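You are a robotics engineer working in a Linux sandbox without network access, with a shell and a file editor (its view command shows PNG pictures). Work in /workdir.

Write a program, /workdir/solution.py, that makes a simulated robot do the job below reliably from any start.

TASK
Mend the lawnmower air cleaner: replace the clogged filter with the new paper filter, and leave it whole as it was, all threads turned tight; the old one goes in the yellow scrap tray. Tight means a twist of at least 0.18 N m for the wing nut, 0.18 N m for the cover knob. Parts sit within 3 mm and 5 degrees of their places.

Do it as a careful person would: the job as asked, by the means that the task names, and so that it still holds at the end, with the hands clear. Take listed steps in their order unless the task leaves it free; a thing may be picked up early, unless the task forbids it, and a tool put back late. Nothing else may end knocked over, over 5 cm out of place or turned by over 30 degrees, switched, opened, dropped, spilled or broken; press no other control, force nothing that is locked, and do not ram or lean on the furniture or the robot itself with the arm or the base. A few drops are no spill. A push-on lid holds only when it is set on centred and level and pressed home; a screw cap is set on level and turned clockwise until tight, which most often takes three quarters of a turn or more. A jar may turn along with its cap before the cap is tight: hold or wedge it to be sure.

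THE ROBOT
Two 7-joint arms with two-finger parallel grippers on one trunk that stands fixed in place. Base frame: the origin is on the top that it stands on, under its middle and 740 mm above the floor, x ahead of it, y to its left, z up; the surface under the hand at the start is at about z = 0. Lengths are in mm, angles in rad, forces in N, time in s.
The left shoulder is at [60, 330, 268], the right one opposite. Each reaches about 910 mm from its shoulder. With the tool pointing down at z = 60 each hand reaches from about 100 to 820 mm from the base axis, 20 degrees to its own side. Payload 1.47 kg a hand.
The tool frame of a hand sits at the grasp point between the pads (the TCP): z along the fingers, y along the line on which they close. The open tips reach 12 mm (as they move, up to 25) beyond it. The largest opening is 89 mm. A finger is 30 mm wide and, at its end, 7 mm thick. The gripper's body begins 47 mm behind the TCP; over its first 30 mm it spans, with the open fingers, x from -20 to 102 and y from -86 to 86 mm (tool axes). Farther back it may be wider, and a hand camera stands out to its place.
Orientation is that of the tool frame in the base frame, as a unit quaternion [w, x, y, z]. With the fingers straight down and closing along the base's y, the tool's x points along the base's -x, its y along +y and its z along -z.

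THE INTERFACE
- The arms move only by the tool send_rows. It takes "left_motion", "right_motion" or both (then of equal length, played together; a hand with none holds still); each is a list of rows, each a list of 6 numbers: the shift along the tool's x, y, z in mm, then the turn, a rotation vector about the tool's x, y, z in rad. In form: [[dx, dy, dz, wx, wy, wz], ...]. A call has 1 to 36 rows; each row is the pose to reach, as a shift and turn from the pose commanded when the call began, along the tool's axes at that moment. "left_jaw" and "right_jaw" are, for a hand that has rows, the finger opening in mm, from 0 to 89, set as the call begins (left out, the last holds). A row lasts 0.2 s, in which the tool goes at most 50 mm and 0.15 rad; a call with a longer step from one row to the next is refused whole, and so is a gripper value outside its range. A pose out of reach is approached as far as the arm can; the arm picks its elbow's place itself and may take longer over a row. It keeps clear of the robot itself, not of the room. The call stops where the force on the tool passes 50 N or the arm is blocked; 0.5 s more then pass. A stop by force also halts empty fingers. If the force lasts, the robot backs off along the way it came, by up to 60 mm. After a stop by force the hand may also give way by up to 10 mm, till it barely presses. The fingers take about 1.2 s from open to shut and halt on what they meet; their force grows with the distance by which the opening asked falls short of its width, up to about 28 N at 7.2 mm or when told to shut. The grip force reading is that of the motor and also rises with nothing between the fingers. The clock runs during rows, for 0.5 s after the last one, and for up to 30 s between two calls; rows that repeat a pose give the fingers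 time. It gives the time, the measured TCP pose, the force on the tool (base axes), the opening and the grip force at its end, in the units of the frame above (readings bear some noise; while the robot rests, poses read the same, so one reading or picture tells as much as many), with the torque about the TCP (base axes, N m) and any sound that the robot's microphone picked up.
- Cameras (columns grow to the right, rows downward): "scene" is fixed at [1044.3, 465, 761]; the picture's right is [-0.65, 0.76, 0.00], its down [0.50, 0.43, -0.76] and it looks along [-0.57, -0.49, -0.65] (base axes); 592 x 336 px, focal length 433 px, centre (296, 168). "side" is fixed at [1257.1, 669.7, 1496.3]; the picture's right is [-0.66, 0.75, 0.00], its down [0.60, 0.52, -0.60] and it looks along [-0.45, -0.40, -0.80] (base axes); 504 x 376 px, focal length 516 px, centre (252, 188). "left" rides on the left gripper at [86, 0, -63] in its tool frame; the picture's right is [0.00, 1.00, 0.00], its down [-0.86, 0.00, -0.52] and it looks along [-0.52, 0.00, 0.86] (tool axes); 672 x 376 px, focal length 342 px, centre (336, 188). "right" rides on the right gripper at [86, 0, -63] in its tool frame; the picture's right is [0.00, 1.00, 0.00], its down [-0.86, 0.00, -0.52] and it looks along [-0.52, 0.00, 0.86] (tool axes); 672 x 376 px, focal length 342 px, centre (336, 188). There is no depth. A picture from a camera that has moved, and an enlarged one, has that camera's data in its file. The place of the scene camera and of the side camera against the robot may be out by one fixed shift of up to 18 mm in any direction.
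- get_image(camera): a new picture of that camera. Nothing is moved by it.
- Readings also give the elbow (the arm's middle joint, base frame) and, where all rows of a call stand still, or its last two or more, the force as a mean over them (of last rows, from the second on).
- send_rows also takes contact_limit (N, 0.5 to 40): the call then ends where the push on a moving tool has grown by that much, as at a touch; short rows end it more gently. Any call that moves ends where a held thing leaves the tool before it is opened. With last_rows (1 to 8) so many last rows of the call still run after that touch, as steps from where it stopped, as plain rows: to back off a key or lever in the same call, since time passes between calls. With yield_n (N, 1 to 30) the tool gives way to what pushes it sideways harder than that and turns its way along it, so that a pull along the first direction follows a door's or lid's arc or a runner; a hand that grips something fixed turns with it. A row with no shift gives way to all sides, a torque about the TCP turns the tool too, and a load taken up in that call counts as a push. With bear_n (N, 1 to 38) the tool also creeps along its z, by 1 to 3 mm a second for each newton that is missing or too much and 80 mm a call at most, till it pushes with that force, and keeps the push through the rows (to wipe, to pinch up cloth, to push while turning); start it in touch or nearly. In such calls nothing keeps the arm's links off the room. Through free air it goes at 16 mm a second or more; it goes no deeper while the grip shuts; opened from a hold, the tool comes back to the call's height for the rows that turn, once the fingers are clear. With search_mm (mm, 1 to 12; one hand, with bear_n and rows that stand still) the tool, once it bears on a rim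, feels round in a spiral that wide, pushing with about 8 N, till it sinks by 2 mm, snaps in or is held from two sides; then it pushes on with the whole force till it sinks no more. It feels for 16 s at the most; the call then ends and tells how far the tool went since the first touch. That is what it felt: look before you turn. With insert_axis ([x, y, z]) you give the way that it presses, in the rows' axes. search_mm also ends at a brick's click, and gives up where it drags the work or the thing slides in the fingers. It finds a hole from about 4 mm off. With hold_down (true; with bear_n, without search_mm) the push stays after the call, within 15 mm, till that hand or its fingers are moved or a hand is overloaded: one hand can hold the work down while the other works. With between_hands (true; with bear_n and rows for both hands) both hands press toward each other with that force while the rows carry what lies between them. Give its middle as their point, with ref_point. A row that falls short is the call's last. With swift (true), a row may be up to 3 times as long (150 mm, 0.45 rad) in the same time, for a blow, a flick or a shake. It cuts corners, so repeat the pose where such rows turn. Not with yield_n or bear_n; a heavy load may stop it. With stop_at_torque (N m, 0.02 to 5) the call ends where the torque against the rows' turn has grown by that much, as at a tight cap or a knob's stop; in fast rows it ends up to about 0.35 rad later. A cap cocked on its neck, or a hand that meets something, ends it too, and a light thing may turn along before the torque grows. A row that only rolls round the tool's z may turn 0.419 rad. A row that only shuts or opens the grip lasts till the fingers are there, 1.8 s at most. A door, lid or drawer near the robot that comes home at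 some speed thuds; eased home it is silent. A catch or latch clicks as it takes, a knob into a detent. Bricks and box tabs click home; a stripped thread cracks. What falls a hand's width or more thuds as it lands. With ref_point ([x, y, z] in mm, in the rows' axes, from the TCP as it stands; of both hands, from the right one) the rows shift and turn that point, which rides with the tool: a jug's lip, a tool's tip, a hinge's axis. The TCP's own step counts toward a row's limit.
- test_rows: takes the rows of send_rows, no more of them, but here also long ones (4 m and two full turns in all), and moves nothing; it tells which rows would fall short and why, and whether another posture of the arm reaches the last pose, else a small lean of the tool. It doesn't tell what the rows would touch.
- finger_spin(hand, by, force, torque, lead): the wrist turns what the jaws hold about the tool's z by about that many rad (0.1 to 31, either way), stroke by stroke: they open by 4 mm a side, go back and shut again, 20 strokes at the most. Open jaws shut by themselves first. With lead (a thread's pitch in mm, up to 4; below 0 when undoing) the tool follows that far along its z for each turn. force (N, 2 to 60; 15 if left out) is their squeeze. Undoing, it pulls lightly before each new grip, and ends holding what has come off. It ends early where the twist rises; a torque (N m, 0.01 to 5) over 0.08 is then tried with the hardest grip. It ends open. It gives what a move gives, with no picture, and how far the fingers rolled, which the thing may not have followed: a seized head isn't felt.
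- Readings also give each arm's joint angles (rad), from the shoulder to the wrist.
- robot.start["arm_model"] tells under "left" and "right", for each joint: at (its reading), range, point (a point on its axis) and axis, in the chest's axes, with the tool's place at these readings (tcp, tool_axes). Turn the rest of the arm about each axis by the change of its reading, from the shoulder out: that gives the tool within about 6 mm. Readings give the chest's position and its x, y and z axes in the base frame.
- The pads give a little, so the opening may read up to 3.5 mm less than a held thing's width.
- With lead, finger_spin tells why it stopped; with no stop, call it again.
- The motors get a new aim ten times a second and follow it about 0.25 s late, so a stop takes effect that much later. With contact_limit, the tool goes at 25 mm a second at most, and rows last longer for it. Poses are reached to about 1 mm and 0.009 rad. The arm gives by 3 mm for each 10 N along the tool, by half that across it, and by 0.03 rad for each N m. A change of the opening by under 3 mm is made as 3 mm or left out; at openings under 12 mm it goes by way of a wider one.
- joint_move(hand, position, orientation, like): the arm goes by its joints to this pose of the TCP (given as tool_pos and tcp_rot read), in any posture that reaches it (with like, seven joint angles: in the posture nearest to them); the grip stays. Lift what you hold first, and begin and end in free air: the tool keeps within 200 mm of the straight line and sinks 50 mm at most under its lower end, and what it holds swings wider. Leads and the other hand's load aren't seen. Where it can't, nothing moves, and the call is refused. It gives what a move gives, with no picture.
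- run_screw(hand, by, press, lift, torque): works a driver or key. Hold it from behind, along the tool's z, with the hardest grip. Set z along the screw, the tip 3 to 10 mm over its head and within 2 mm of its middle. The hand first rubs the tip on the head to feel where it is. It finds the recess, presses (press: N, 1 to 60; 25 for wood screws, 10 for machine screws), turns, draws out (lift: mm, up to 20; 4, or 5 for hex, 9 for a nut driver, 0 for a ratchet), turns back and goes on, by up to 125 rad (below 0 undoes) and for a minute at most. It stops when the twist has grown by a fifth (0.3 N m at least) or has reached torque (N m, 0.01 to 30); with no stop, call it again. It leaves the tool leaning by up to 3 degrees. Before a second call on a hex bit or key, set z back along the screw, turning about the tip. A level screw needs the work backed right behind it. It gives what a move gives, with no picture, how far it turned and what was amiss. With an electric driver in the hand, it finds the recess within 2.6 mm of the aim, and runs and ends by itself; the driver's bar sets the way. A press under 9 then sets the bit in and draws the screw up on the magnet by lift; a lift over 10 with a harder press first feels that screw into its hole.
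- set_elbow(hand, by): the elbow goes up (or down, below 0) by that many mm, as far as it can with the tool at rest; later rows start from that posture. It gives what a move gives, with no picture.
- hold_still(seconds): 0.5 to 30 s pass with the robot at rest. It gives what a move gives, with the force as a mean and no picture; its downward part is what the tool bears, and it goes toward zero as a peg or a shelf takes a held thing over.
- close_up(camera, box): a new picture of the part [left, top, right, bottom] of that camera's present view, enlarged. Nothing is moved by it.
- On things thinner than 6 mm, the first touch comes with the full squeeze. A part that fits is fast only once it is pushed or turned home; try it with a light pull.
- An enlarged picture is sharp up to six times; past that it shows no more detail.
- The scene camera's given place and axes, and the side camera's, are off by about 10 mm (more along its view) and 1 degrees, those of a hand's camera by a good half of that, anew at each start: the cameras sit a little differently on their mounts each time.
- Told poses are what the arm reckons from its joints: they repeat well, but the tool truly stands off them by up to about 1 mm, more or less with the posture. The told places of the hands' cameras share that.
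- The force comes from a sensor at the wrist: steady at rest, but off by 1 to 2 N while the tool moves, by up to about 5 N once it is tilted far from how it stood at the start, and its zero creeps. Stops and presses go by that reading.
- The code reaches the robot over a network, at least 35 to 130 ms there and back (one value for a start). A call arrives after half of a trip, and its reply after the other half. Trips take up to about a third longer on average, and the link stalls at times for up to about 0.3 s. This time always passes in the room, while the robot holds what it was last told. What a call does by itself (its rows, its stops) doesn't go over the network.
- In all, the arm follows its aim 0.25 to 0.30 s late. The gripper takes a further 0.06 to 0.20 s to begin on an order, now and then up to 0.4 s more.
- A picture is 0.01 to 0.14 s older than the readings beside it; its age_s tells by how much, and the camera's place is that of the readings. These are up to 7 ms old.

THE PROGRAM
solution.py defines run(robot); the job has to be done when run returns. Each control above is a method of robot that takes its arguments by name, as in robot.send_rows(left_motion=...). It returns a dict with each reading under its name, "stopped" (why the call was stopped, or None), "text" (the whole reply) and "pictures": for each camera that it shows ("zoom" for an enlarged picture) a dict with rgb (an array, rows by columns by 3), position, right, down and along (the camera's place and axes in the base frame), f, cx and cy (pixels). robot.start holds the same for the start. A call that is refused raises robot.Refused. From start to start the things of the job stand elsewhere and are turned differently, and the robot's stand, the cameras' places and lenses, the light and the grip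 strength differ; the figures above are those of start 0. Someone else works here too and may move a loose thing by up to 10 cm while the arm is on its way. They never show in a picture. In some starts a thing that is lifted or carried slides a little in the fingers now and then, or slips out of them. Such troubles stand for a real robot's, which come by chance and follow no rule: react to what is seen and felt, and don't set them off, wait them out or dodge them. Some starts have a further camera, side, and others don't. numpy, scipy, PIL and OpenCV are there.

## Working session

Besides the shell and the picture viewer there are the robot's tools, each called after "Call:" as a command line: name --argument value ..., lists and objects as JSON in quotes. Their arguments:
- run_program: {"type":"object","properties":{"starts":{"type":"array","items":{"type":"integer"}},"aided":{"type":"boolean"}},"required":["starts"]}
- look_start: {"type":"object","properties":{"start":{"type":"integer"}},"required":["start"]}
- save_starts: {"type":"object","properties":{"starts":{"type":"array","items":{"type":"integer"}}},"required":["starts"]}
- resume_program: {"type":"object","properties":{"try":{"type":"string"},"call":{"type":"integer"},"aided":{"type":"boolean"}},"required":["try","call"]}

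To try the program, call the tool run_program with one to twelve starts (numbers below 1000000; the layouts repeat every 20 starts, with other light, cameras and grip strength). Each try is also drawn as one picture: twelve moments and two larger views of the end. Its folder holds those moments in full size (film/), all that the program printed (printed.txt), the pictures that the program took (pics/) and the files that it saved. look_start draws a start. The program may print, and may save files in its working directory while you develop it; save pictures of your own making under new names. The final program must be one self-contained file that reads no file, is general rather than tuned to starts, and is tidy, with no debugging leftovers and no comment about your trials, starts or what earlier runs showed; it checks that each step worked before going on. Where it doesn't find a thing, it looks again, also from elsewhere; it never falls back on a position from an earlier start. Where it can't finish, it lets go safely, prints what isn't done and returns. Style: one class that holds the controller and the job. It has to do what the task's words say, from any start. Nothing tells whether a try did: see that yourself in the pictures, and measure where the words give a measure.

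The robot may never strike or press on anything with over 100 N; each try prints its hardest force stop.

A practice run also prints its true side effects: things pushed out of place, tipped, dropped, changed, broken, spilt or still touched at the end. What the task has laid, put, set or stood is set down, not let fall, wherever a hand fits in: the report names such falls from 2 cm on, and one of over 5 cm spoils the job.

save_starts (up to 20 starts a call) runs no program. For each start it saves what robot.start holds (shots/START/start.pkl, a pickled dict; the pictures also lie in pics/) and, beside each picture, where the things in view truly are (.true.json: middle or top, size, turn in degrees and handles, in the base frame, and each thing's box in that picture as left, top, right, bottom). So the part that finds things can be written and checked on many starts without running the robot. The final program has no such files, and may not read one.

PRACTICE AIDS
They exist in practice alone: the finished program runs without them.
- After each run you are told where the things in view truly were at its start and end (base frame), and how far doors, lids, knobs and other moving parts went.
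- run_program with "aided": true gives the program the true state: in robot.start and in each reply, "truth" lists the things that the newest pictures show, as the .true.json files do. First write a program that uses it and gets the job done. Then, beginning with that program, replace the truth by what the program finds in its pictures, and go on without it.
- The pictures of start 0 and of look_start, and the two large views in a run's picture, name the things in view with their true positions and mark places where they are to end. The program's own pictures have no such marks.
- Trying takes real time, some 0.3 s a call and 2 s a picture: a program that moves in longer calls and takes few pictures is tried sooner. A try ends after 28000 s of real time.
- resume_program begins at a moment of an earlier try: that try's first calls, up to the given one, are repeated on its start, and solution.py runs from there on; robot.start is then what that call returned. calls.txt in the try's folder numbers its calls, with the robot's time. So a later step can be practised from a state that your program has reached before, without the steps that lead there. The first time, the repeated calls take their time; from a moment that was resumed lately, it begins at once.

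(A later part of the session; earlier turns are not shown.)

View /workdir/m_scene0.png

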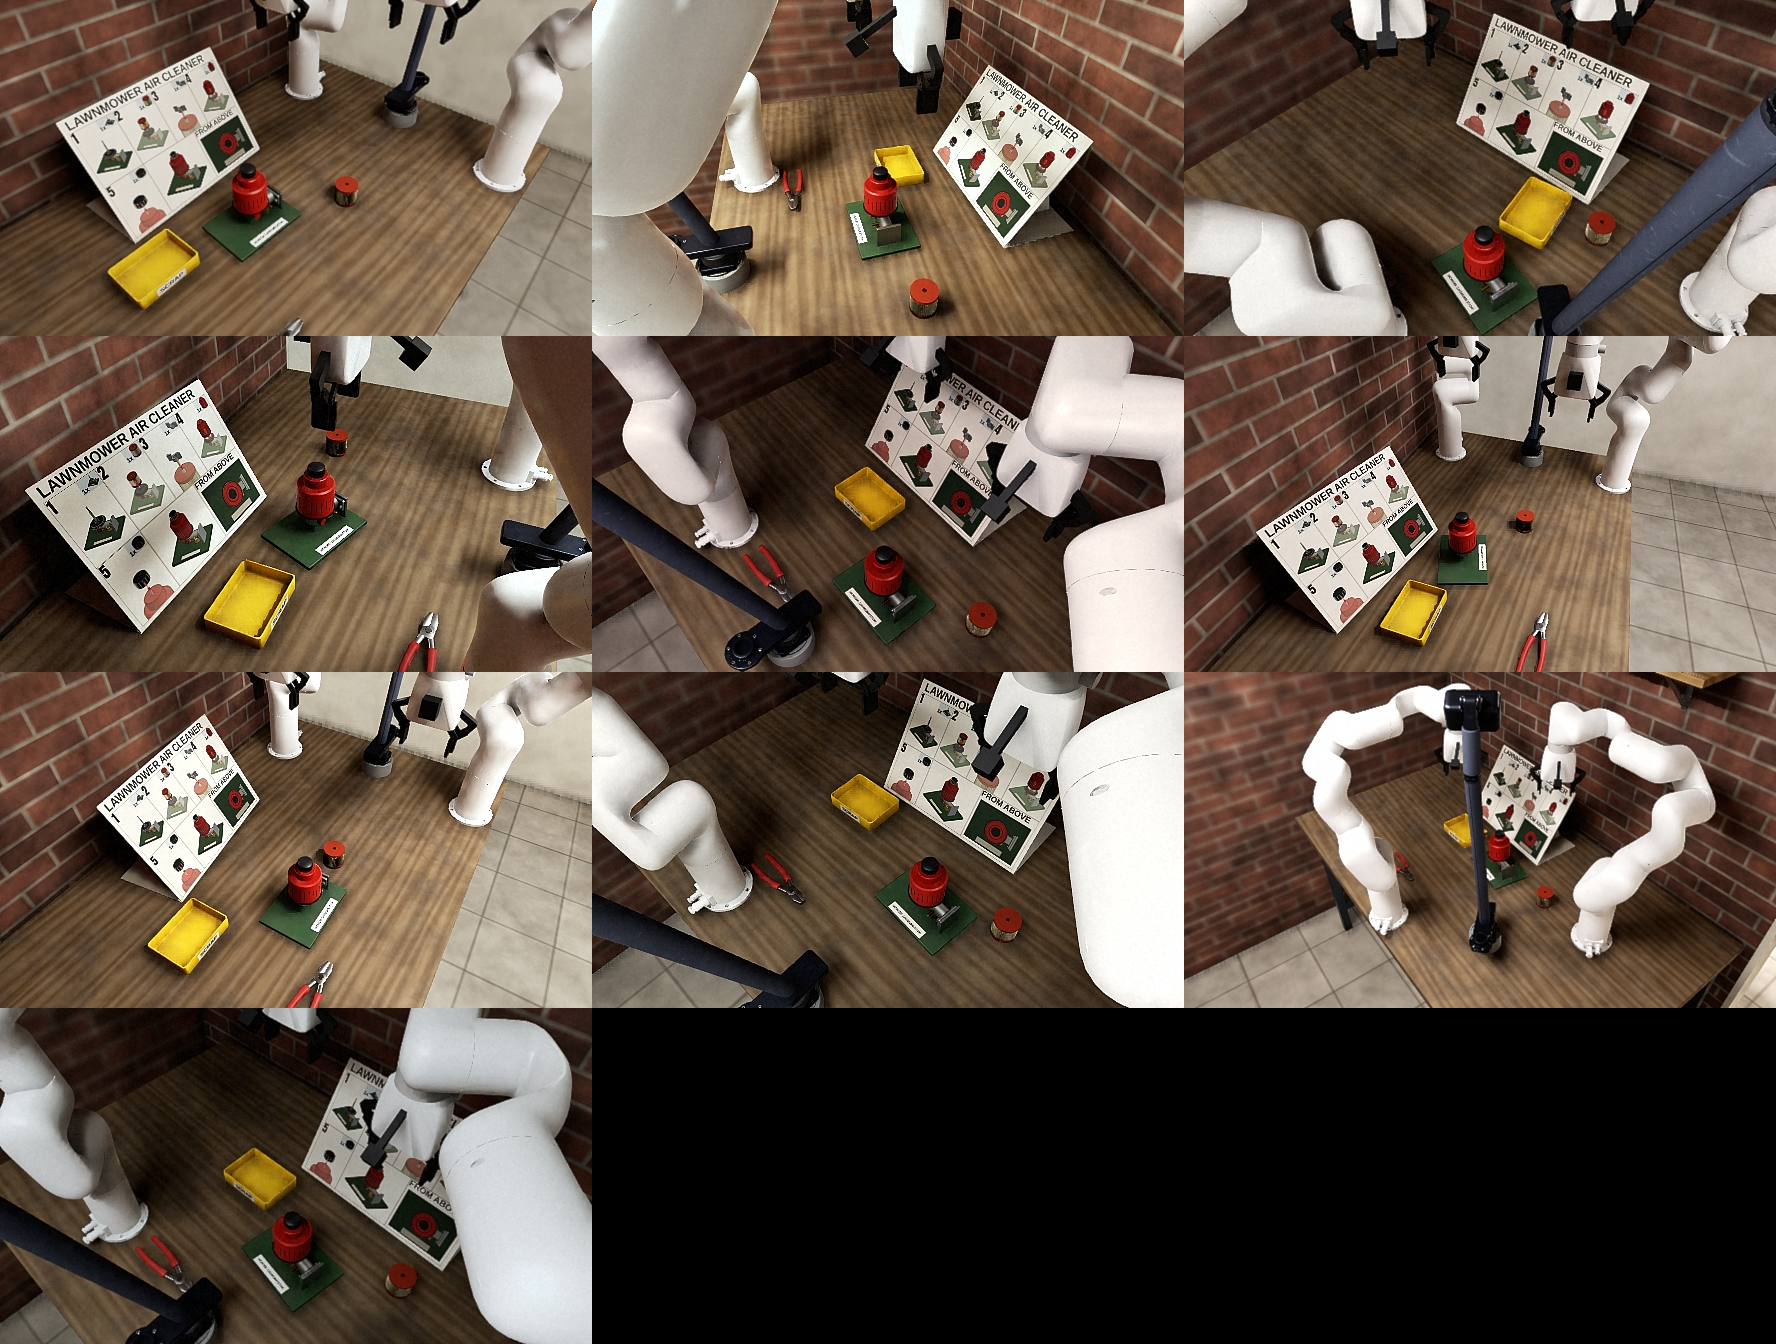

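View /workdir/m_scene1.png

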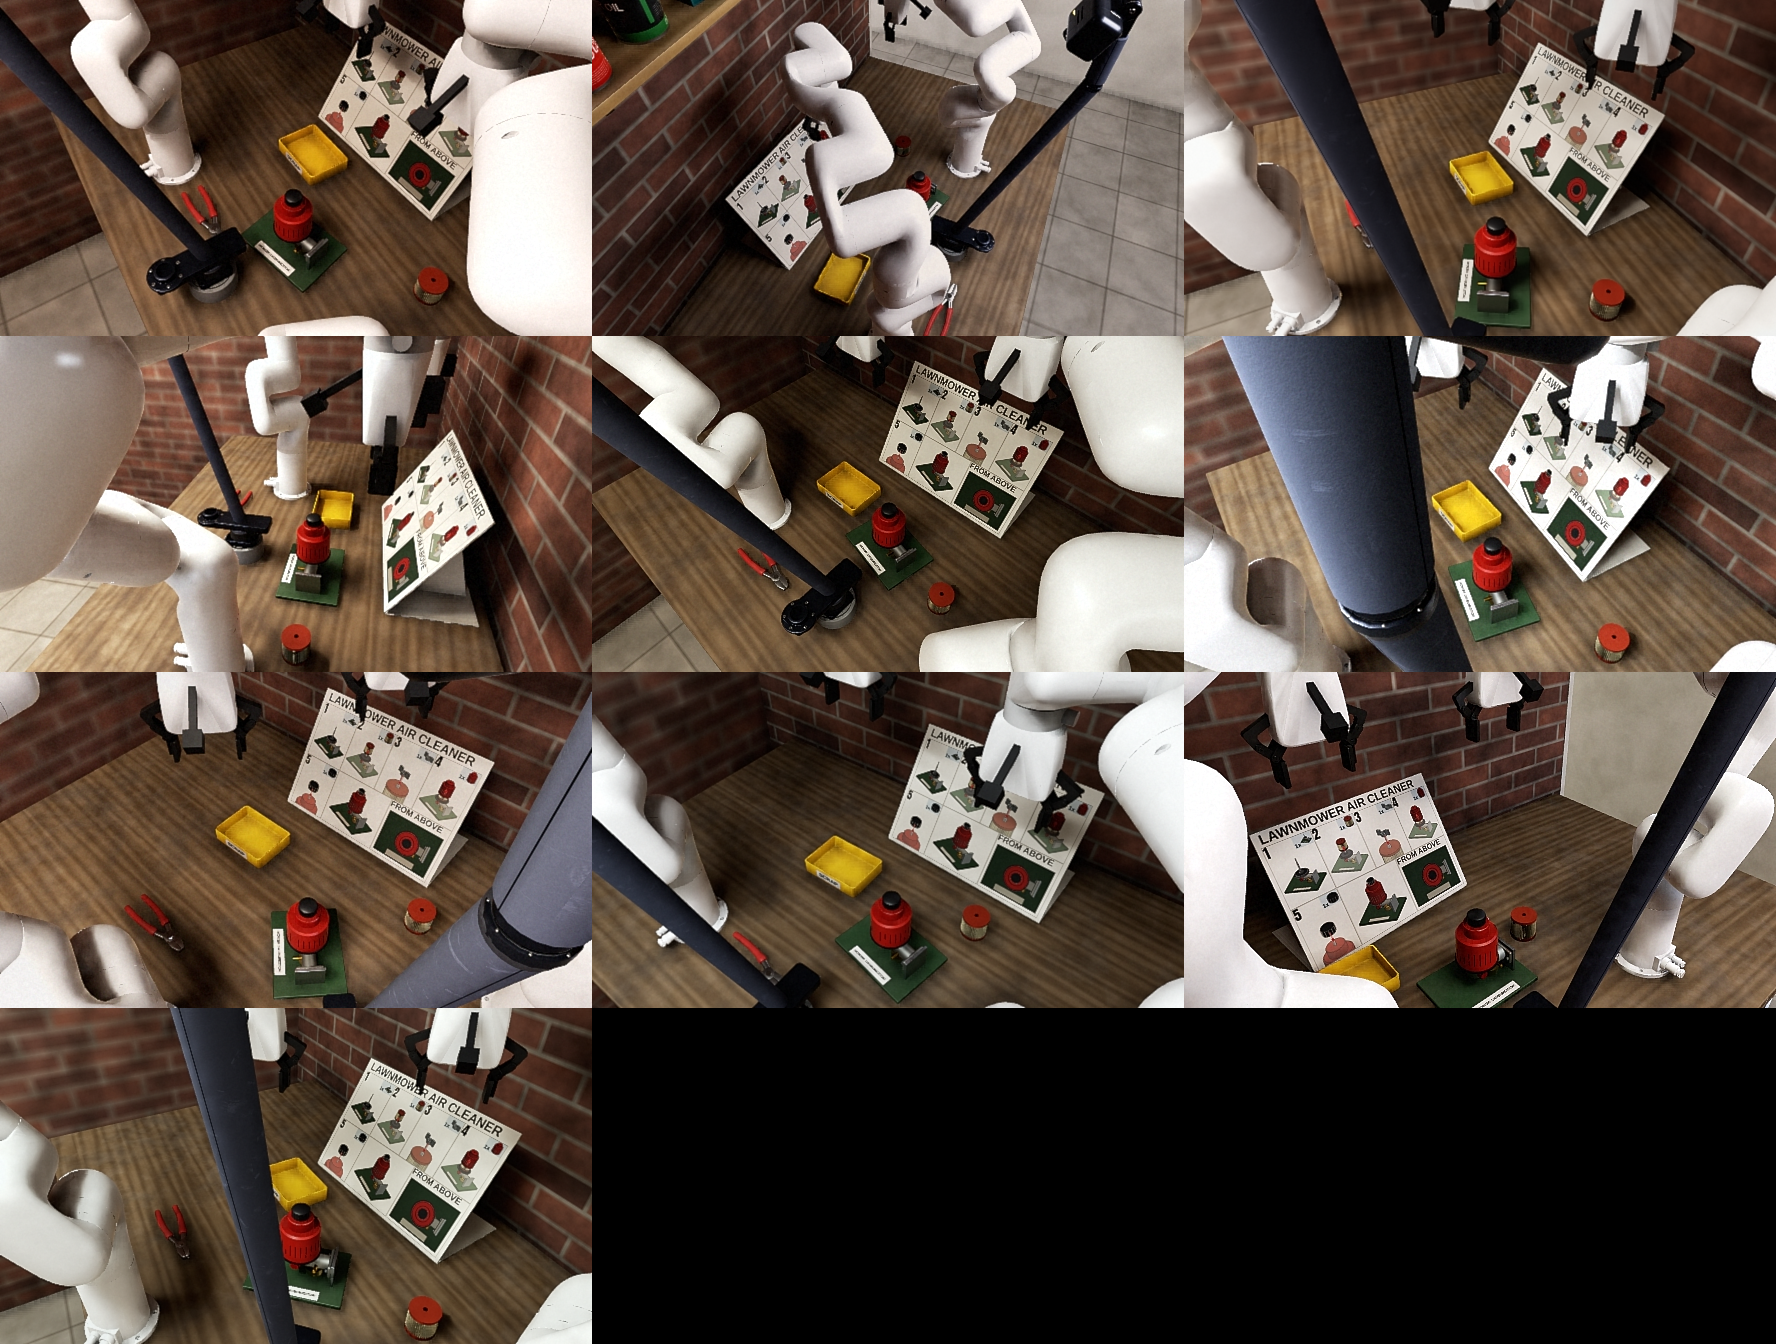

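View /workdir/m_right0.png

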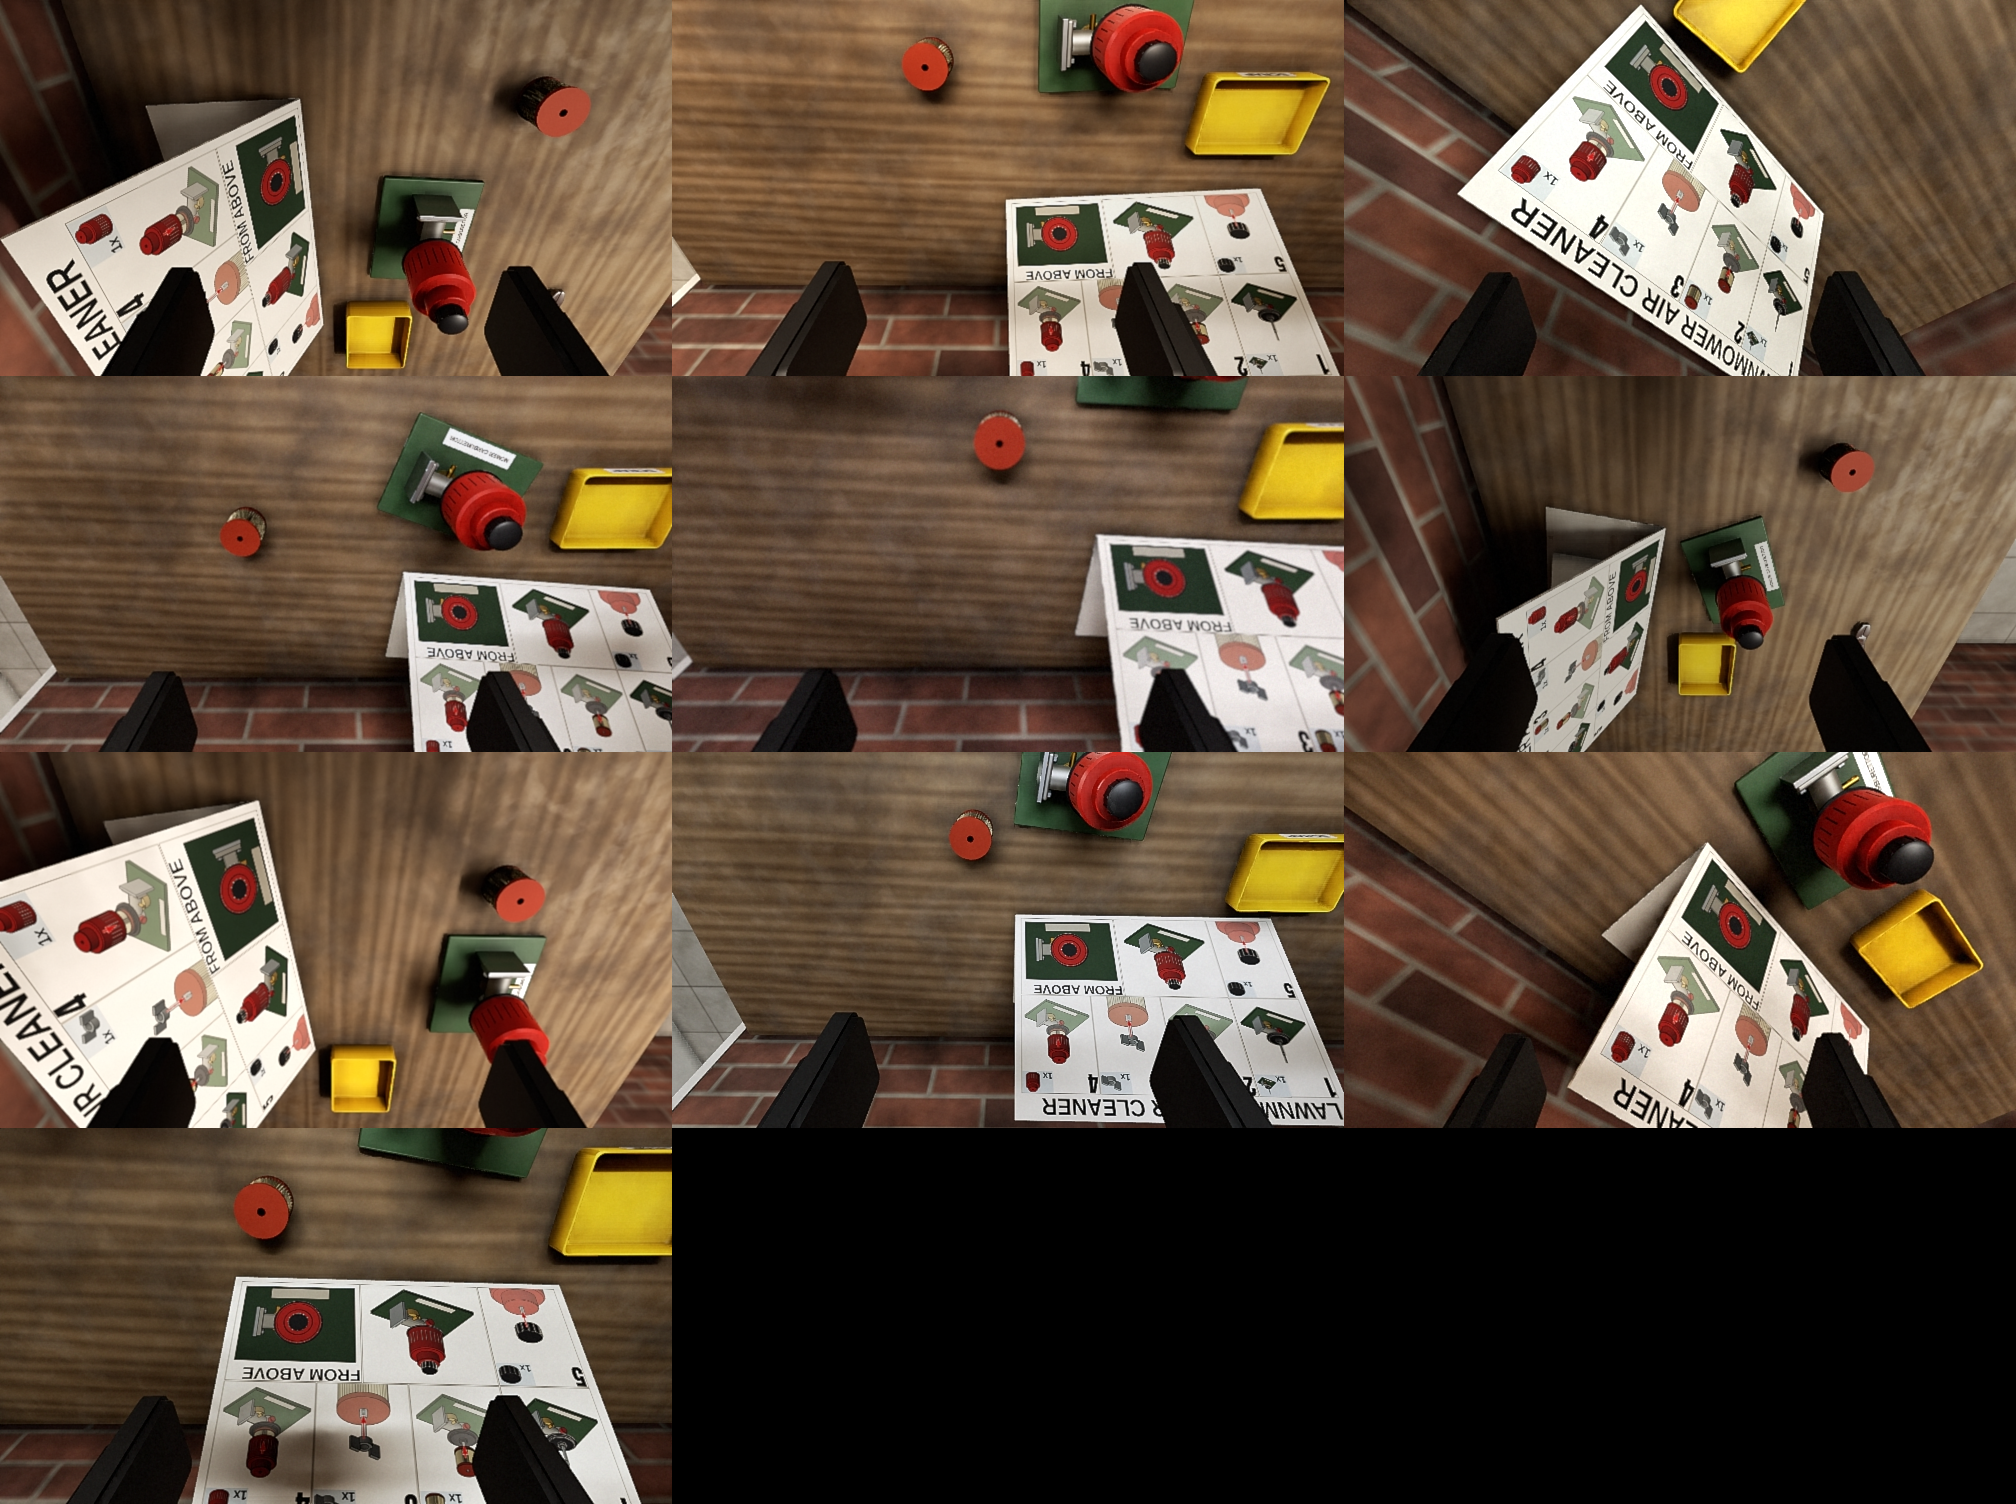

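View /workdir/m_left1.png

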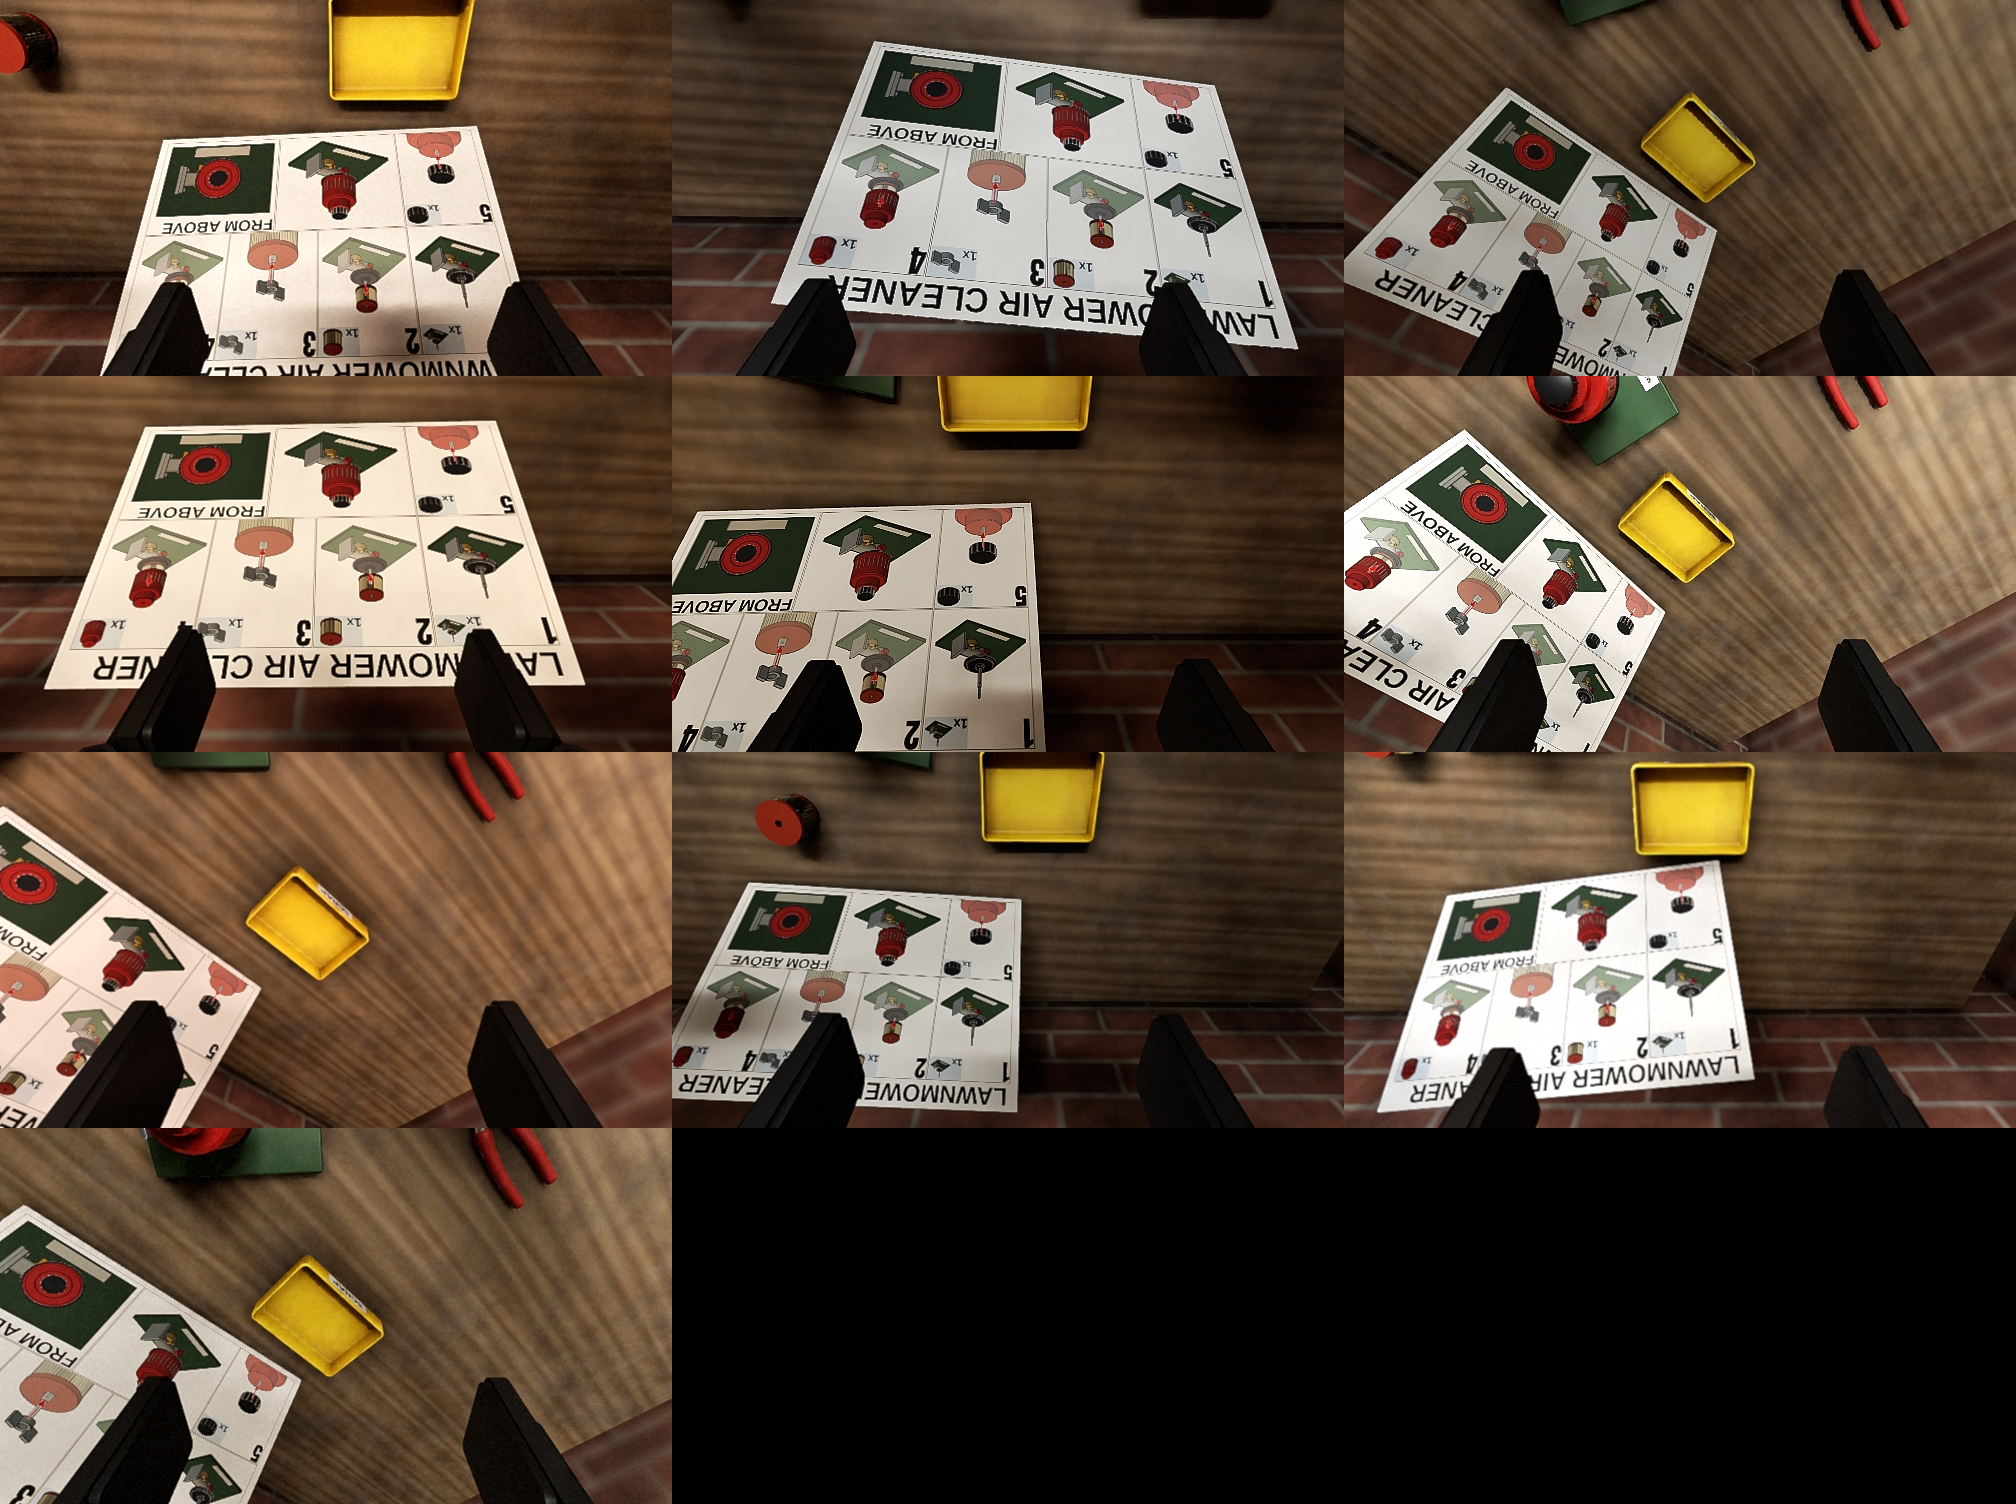

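```bash
cd /workdir; cat > solution.py <<'E'
import numpy as np
from PIL import Image
def run(robot):
    print(dir(robot))
    print(robot.start.get('truth'))
    r=robot.close_up(camera='left',box=[40,40,320,200])
    print(r['text']); print({k:(v if k!='rgb' else v.shape) for k,v in r['pictures']['zoom'].items()})
    r=robot.close_up(camera='left',box=[300,40,580,200])
    r=robot.close_up(camera='left',box=[40,140,320,300])
    r=robot.close_up(camera='left',box=[300,140,580,300])
    r=robot.send_rows(left_motion=[[0,0,-10,0,0,0]])
    print(r['text']); print(r.keys(), r['pictures'].keys())
    r=robot.test_rows(left_motion=[[0,0,-10,0,0,0],[-900,0,0,0,0,0]])
    print(r['text']); print(r.keys())
    r=robot.hold_still(seconds=1)
    print(r['text']); print(r.keys())
E
```

```text
(no output)
```

Call:
run_program --starts '[13]' --aided true

```text
start 13: the program ran to its end; ended at 3 s after 7 calls; force stops 0; side effects: none; picture: runs/002_start13/film.png
truly, at the start (base frame, mm): mower carburettor middle [188.0, -48.0, 84.0], turned -90.0 degrees; paper filter middle [191.0, -267.0, 26.0], turned 30.0 degrees; air filter cover middle [188.0, -48.0, 113.0], turned -90.0 degrees; cover knob middle [188.0, -48.0, 163.0], turned -90.0 degrees; yellow scrap tray top [208.0, 220.0, 4.0], turned -90.0 degrees; leaflet middle [453.0, 74.0, 133.0], turned -89.0 degrees; yellow scrap tray middle [208.0, 220.0, 18.0], turned -90.0 degrees
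truly, at the end (base frame, mm): mower carburettor middle [188.0, -48.0, 84.0], turned -90.0 degrees; paper filter middle [191.0, -267.0, 26.0], turned 30.0 degrees; air filter cover middle [188.0, -48.0, 113.0], turned -90.0 degrees; cover knob middle [188.0, -48.0, 163.0], turned -90.0 degrees; yellow scrap tray top [208.0, 220.0, 4.0], turned -90.0 degrees; leaflet middle [453.0, 74.0, 133.0], turned -89.0 degrees; yellow scrap tray middle [208.0, 220.0, 18.0], turned -90.0 degrees
ger_force: 0.0
left_joint angles: [0.813, -0.26, -0.147, 1.88, -0.042, 1.518, -2.475]
left_elbow: [48.0, 353.9, 565.1]
right_tool_pos: [305.3, -245.7, 406.9]
right_tcp_rot: [0.0, 0.0, 1.0, 0.0]
right_wrist_force: [0.0, -0.4, 0.1]
right_ft_torque: [0.06, 0.0, 0.0]
right_gripper_width: 88.8
right_finger_force: 0.0
right_joint angles: [1.084, -0.789, -0.401, 2.096, -0.286, 1.784, -2.41]
right_elbow: [-2.8, -493.0, 509.0]
left joints allow a turn about the tool's z of: [0.524, -5.76]
chest position: [-0.1, -0.1, 268.0]
chest axes: [[1.0, 0.0, 0.0], [0.0, 1.0, 0.0], [0.0, 0.0, 1.0]]
dict_keys(['stopped', 'text', 'time', 'left_tool_pos', 'left_tcp_rot', 'left_wrist_force', 'left_ft_torque', 'left_gripper_width', 'left_finger_force', 'left_joint angles', 'left_elbow', 'right_tool_pos', 'right_tcp_rot', 'right_wrist_force', 'right_ft_torque', 'right_gripper_width', 'right_finger_force', 'right_joint angles', 'right_elbow', "left joints allow a turn about the tool's z of", 'chest position', 'chest axes', 'truth', 'pictures']) dict_keys([])
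left hand would fall short: row 2 (row 2: the arm is stretched; short by 656.0 mm and 0.0 rad; no clear posture reaches the last pose from here)
dict_keys(['stopped', 'text', 'left hand would fall short', 'truth', 'pictures'])
time: 3.2
left_tool_pos: [381.0, 93.9, 378.1]
left_tcp_rot: [0.002, 0.003, 1.0, 0.001]
left_wrist_force: [-0.1, -0.1, 0.1]
left_mean force: [-0.14, -0.08, 0.1]
left_ft_torque: [0.01, -0.02, 0.0]
left_gripper_width: 88.8
left_finger_force: 0.0
left_joint angles: [0.813, -0.26, -0.147, 1.878, -0.042, 1.518, -2.475]
left_elbow: [48.0, 353.9, 565.1]
right_tool_pos: [305.3, -245.7, 407.0]
right_tcp_rot: [0.0, 0.0, 1.0, 0.0]
right_wrist_force: [0.2, 0.0, 0.0]
right_mean force: [-0.03, -0.04, 0.01]
right_ft_torque: [0.0, 0.03, 0.0]
right_gripper_width: 88.8
right_finger_force: 0.0
right_joint angles: [1.084, -0.789, -0.401, 2.096, -0.286, 1.784, -2.41]
right_elbow: [-2.8, -493.0, 509.0]
chest position: [-0.1, -0.1, 268.0]
chest axes: [[1.0, 0.0, 0.0], [0.0, 1.0, 0.0], [0.0, 0.0, 1.0]]
dict_keys(['stopped', 'text', 'time', 'left_tool_pos', 'left_tcp_rot', 'left_wrist_force', 'left_mean force', 'left_ft_torque', 'left_gripper_width', 'left_finger_force', 'left_joint angles', 'left_elbow', 'right_tool_pos', 'right_tcp_rot', 'right_wrist_force', 'right_mean force', 'right_ft_torque', 'right_gripper_width', 'right_finger_force', 'right_joint angles', 'right_elbow', 'chest position', 'chest axes', 'truth', 'pictures'])
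```

```bash
cd /workdir; ls -R runs/002_start13; cat runs/002_start13/calls.txt; head -c 3000 runs/002_start13/printed.txt; python3 - <<'E'
from PIL import Image
import glob
fs=sorted(glob.glob('runs/002_start13/pics/*zoom*.png'))
ims=[Image.open(f) for f in fs]; print([i.size for i in ims])
w,h=ims[0].size
m=Image.new('RGB',(2*w,2*h))
for i,im in enumerate(ims): m.paste(im,((i%2)*w,(i//2)*h))
m.rotate(180).save('v.png')
E
```

```text
runs/002_start13:
calls.txt
film
film.png
pics
printed.txt
solution.py

runs/002_start13/film:
00_0s.png
01_0s.png
02_0s.png
03_0s.png
04_0s.png
05_0s.png
06_3s.png
07_3s.png
08_3s.png
09_3s.png
10_3s.png
11_3s.png

runs/002_start13/pics:
000_left.json
000_left.png
000_right.json
000_right.png
000_scene.json
000_scene.png
000_side.json
000_side.png
001_zoom.json
001_zoom.png
002_zoom.json
002_zoom.png
003_zoom.json
003_zoom.png
004_zoom.json
004_zoom.png
1 0.1 s close_up
2 0.2 s close_up
3 0.4 s close_up
4 0.5 s close_up
5 1.4 s send_rows
6 1.6 s test_rows
7 3.2 s hold_still
['Refused', '__class__', '__copy__', '__deepcopy__', '__delattr__', '__dict__', '__dir__', '__doc__', '__eq__', '__firstlineno__', '__format__', '__ge__', '__getattr__', '__getattribute__', '__getstate__', '__gt__', '__hash__', '__init__', '__init_subclass__', '__le__', '__lt__', '__module__', '__ne__', '__new__', '__reduce__', '__reduce_ex__', '__repr__', '__setattr__', '__sizeof__', '__static_attributes__', '__str__', '__subclasshook__', '__weakref__', '_answer', '_n', 'start']
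[{'name': 'mower carburettor', 'centre': [188.0, -48.0, 84.0], 'size': [190.0, 140.0, 168.0], 'yaw': -90.0, 'tilt': 0, 'foot_top_z': [0.0, 168.0]}, {'name': 'paper filter', 'centre': [191.0, -267.0, 26.0], 'size': [56.0, 56.0, 52.0], 'yaw': 30.0, 'tilt': 0, 'foot_top_z': [0.0, 52.0]}, {'name': 'air filter cover', 'centre': [188.0, -48.0, 113.0], 'size': [77.0, 77.0, 82.0], 'yaw': -90.0, 'tilt': 0, 'foot_top_z': [72.0, 154.0]}, {'name': 'cover knob', 'centre': [188.0, -48.0, 163.0], 'size': [34.0, 34.0, 19.0], 'yaw': -90.0, 'tilt': 0, 'foot_top_z': [154.0, 173.0]}, {'name': 'yellow scrap tray', 'top': [208.0, 220.0, 4.0], 'size': [136.0, 96.0], 'yaw': -90.0}, {'name': 'leaflet', 'centre': [453.0, 74.0, 133.0], 'size': [420.0, 193.0, 265.0], 'yaw': -89.0, 'tilt': 0, 'foot_top_z': [0.0, 265.0]}, {'name': 'yellow scrap tray', 'centre': [208.0, 220.0, 18.0], 'size': [150.0, 110.0, 35.0], 'yaw': -90.0, 'tilt': 0, 'foot_top_z': [0.0, 35.0]}]
2.35 times; it has an f, cx and cy of its own
{'position': array([296.6,  94.2, 428.2]), 'right': array([0.007 , 1.    , 0.0022]), 'down': array([ 0.8544, -0.007 ,  0.5195]), 'along': array([ 0.5195, -0.0017, -0.8544]), 'f': 804.8, 'cx': 702.6, 'cy': 347.8, 'age_s': 0.045, 'rgb': (376, 672, 3)}
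time: 1.4
left_tool_pos: [381.0, 93.9, 377.9]
left_tcp_rot: [0.002, 0.003, 1.0, 0.002]
left_wrist_force: [-0.2, -0.1, -0.1]
left_ft_torque: [0.0, -0.03, 0.0]
left_gripper_width: 88.8
left_finger_force: 0.0
left_joint angles: [0.813, -0.26, -0.147, 1.88, -0.042, 1.518, -2.475]
left_elbow: [48.0, 353.9, 565.1]
right_tool_pos: [305.3, -245.7, 406.9]
right_tcp_rot: [0.0, 0.0, 1.0, 0.0]
right_wrist_force: [0.0, -0.4, 0.1]
right_ft_torque: [0.06, 0.0, 0.0]
right_gripper_width: 88.8
right_finger_force: 0.0
right_joint angles: [1.084, -0.789, -0.401, 2.096, -0.286, 1.784, -2.41]
right_elbow: [-2.8, -493.0, 509.0]
left joints allow a turn about the tool's z of: [0.524, -5.76]
chest position: [-0.1, -0.1, 268.0]
chest axes: [[1.0, 0.0, 0.0], [0.0, 1.0, 0.0], [0.0, 0.0, 1.0]]
dict_keys(['stopped', 'text', 'time', 'left_tool_pos', 'left_tcp_rot', 'left_wrist_force', 'left_ft_torque', 'left_gripper_width', 'left_finger_force', 'left_joint angles', 'left_elbow', 'right_tool_pos', 'right_tcp_rot', 'right_wrist_force', 'right_ft_torque', 'right_gripper_width', 'right_finger_force', 'right_joint angles', 'right_elbow', "left joints allow a turn about the tool's z of", 'chest position', 'chest axes', 'truth', 'pictures']) dict_keys([])
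left hand would fall short: row [(672, 376), (672, 376), (672, 376), (672, 376)]
```

View /workdir/v.png

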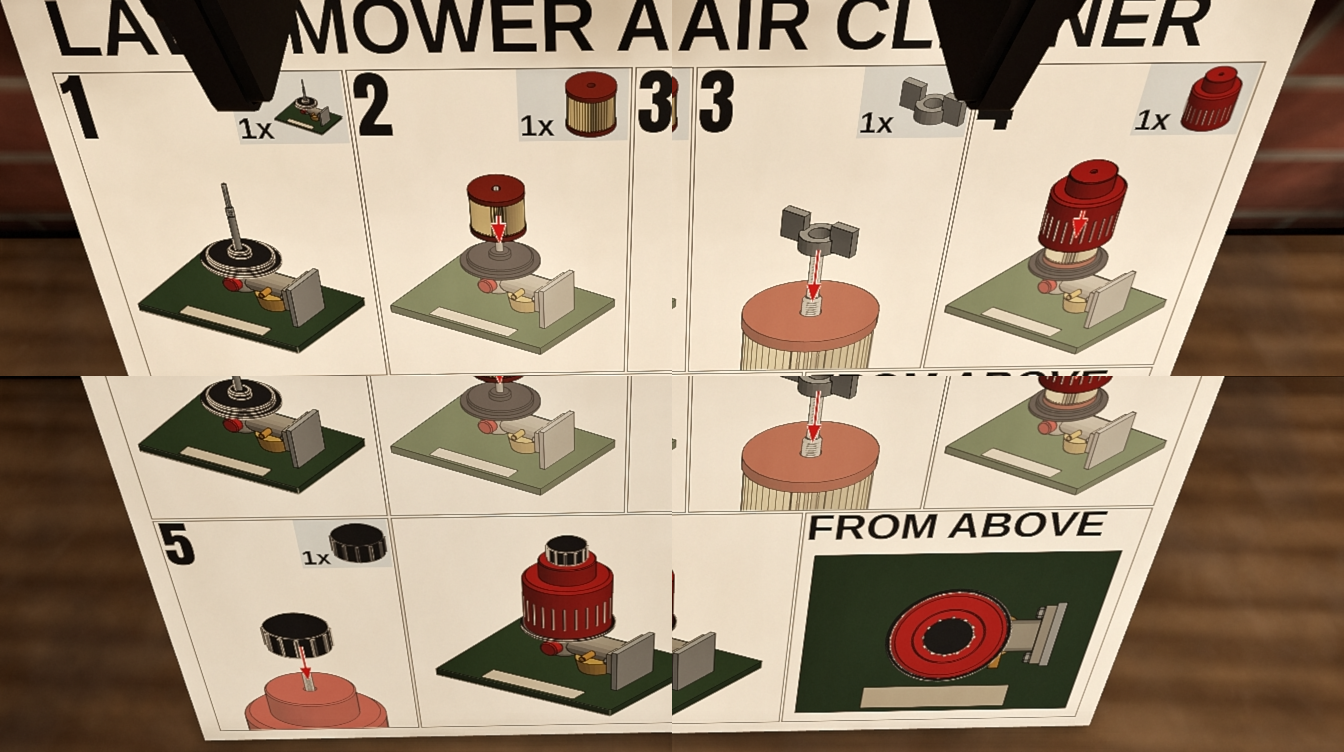

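```bash
cd /workdir; cat > base_exp.py <<'E'
import numpy as np, pickle
from scipy.spatial.transform import Rotation as Rot
R0=np.diag([-1.,1,-1])
def down(yaw,tilt=0.):
    return Rot.from_euler('z',yaw).as_matrix()@R0@Rot.from_euler('y',tilt).as_matrix()
class X:
    def __init__(s,robot,hand='right'):
        s.r=robot; s.h=hand; s.st=dict(robot.start); s.n=0
    def call(s,name,**k):
        r=getattr(s.r,name)(**k); s.st.update({a:b for a,b in r.items()}); s.last=r
        return r
    def pos(s,h=None): return np.array(s.st[(h or s.h)+'_tool_pos'],float)
    def rot(s,h=None):
        w,x,y,z=s.st[(h or s.h)+'_tcp_rot']; return Rot.from_quat([x,y,z,w]).as_matrix()
    def yaw(s,h=None):
        R=s.rot(h); return np.arctan2(-R[0,1],R[1,1])
    def show(s,tag='',h=None):
        h=h or s.h; g=lambda k:s.st[h+'_'+k]
        R=s.rot(h)
        print(f"{tag} t={s.st['time']} p={g('tool_pos')} yaw={s.yaw(h):.3f} z={np.round(R[:2,2],3)} F={g('wrist_force')} T={g('ft_torque')} w={g('gripper_width')} g={g('finger_force')} q7={g('joint angles')[6]} stop={s.last.get('stopped')}")
        known=('time','left_','right_','chest','left joints','right joints')
        ex=[l for l in s.last['text'].split('\n') if not l.startswith(known)]
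        if ex: print('    ',ex)
    def truth(s,name):
        for t in s.st['truth']:
            if t['name']==name and 'centre' in t: return t
    def tr(s,*names):
        for t in s.st['truth']:
            if any(n in t['name'] for n in names): print('      ',t['name'],t.get('centre',t.get('top')),t['size'],t['yaw'],t.get('tilt'),t.get('foot_top_z'))
    def goto(s,p,R=None,h=None,jaw=None,step=40,turn=None,**k):
        h=h or s.h; p0=s.pos(h); Ra=s.rot(h)
        if R is None: R=Ra
        d=Ra.T@(np.array(p,float)-p0); w=Rot.from_matrix(Ra.T@R).as_rotvec()
        n=int(max(1,np.ceil(np.linalg.norm(d)/step),np.ceil(np.linalg.norm(w)/0.14)))
        rows=[[*(d*i/n),*(w*i/n)] for i in range(1,n+1)]
        rows=np.array(rows).tolist()
        a={h+'_motion':rows}
        if jaw is not None: a[h+'_jaw']=jaw
        return s.call('send_rows',**a,**k)
    def settle(s,p,R,h=None,n=2):
        for i in range(n): s.goto(p,R,h)
    def rows(s,rows,h=None,jaw=None,**k):
        h=h or s.h
        a={h+'_motion':np.array(rows,float).tolist()}
        if jaw is not None: a[h+'_jaw']=jaw
        return s.call('send_rows',**a,**k)
    def jaw(s,w,h=None): return s.rows([[0]*6],h,jaw=w)
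    def pic(s,cam=None):
        return s.call('get_image',camera=cam or s.h)['pictures'][cam or s.h]
    def zoom(s,cam,P,half):
        c=s.pic(cam); d=np.array(P)-c['position']; z=d@c['along']
        u=c['cx']+c['f']*(d@c['right'])/z; v=c['cy']+c['f']*(d@c['down'])/z; r=c['f']*half/z
        H,W=c['rgb'].shape[:2]
        return s.call('close_up',camera=cam,box=[int(max(0,u-r*1.7)),int(max(0,v-r)),int(min(W,u+r*1.7)),int(min(H,v+r))])['pictures']['zoom']
E
cat > solution.py <<'E'
from base_exp import *
def run(robot):
    x=X(robot)
    c=np.array(x.truth('cover knob')['centre'])
    x.goto([300,400,400],down(0),'left'); x.show('left away','left')
    Y=-1.0
    x.goto([c[0],c[1],300],down(Y)); x.show('above')
    for i in range(3):
        x.goto([c[0],c[1],230],down(Y)); x.show('above')
    x.pic()
    for w in (60,45,30,10,0,50):
        x.jaw(w); x.show('jaw %d'%w)
    x.goto([c[0],c[1],178],down(Y),step=10); x.show('down')
    x.goto([c[0],c[1],178],down(Y),step=10); x.show('down')
    x.pic(); x.zoom('scene',[c[0],c[1],170],80)
    x.jaw(0); x.show('grip')
    x.pic(); x.zoom('scene',[c[0],c[1],170],80)
    for i in range(6):
        x.rows([[0,0,0,0,0,-0.1],[0,0,0,0,0,-0.1]]); x.show('turn'); x.tr('knob','carb')
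    r=x.call('finger_spin',hand='right',by=-6,force=25,lead=-1.0); x.show('spin'); x.pic(); x.tr('knob','carb','cover')
E
```

```text
(no output)
```

Call:
run_program --starts '[1]' --aided true

```text
start 1: the program crashed; ended at 0 s after 0 calls; force stops 0; side effects: none; picture: runs/003_start1/film.png
truly, at the start (base frame, mm): mower carburettor middle [357.0, 60.0, 84.0], turned -88.0 degrees; paper filter middle [386.0, -177.0, 26.0], turned -145.0 degrees; air filter cover middle [357.0, 60.0, 113.0], turned -88.0 degrees; cover knob middle [357.0, 60.0, 163.0], turned -88.0 degrees; yellow scrap tray top [458.0, 270.0, 4.0], turned -90.0 degrees
truly, at the end (base frame, mm): mower carburettor middle [357.0, 60.0, 84.0], turned -88.0 degrees; paper filter middle [386.0, -177.0, 26.0], turned -145.0 degrees; air filter cover middle [357.0, 60.0, 113.0], turned -88.0 degrees; cover knob middle [357.0, 60.0, 163.0], turned -88.0 degrees; yellow scrap tray top [458.0, 270.0, 4.0], turned -90.0 degrees
Traceback (most recent call last):
  File "solution.py", line 1, in <module>
    from base_exp import *
ModuleNotFoundError: No module named 'base_exp'
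```

```bash
cd /workdir; tail -n +2 solution.py > e1.py; cat base_exp.py e1.py > solution.py
```

```text
(no output)
```

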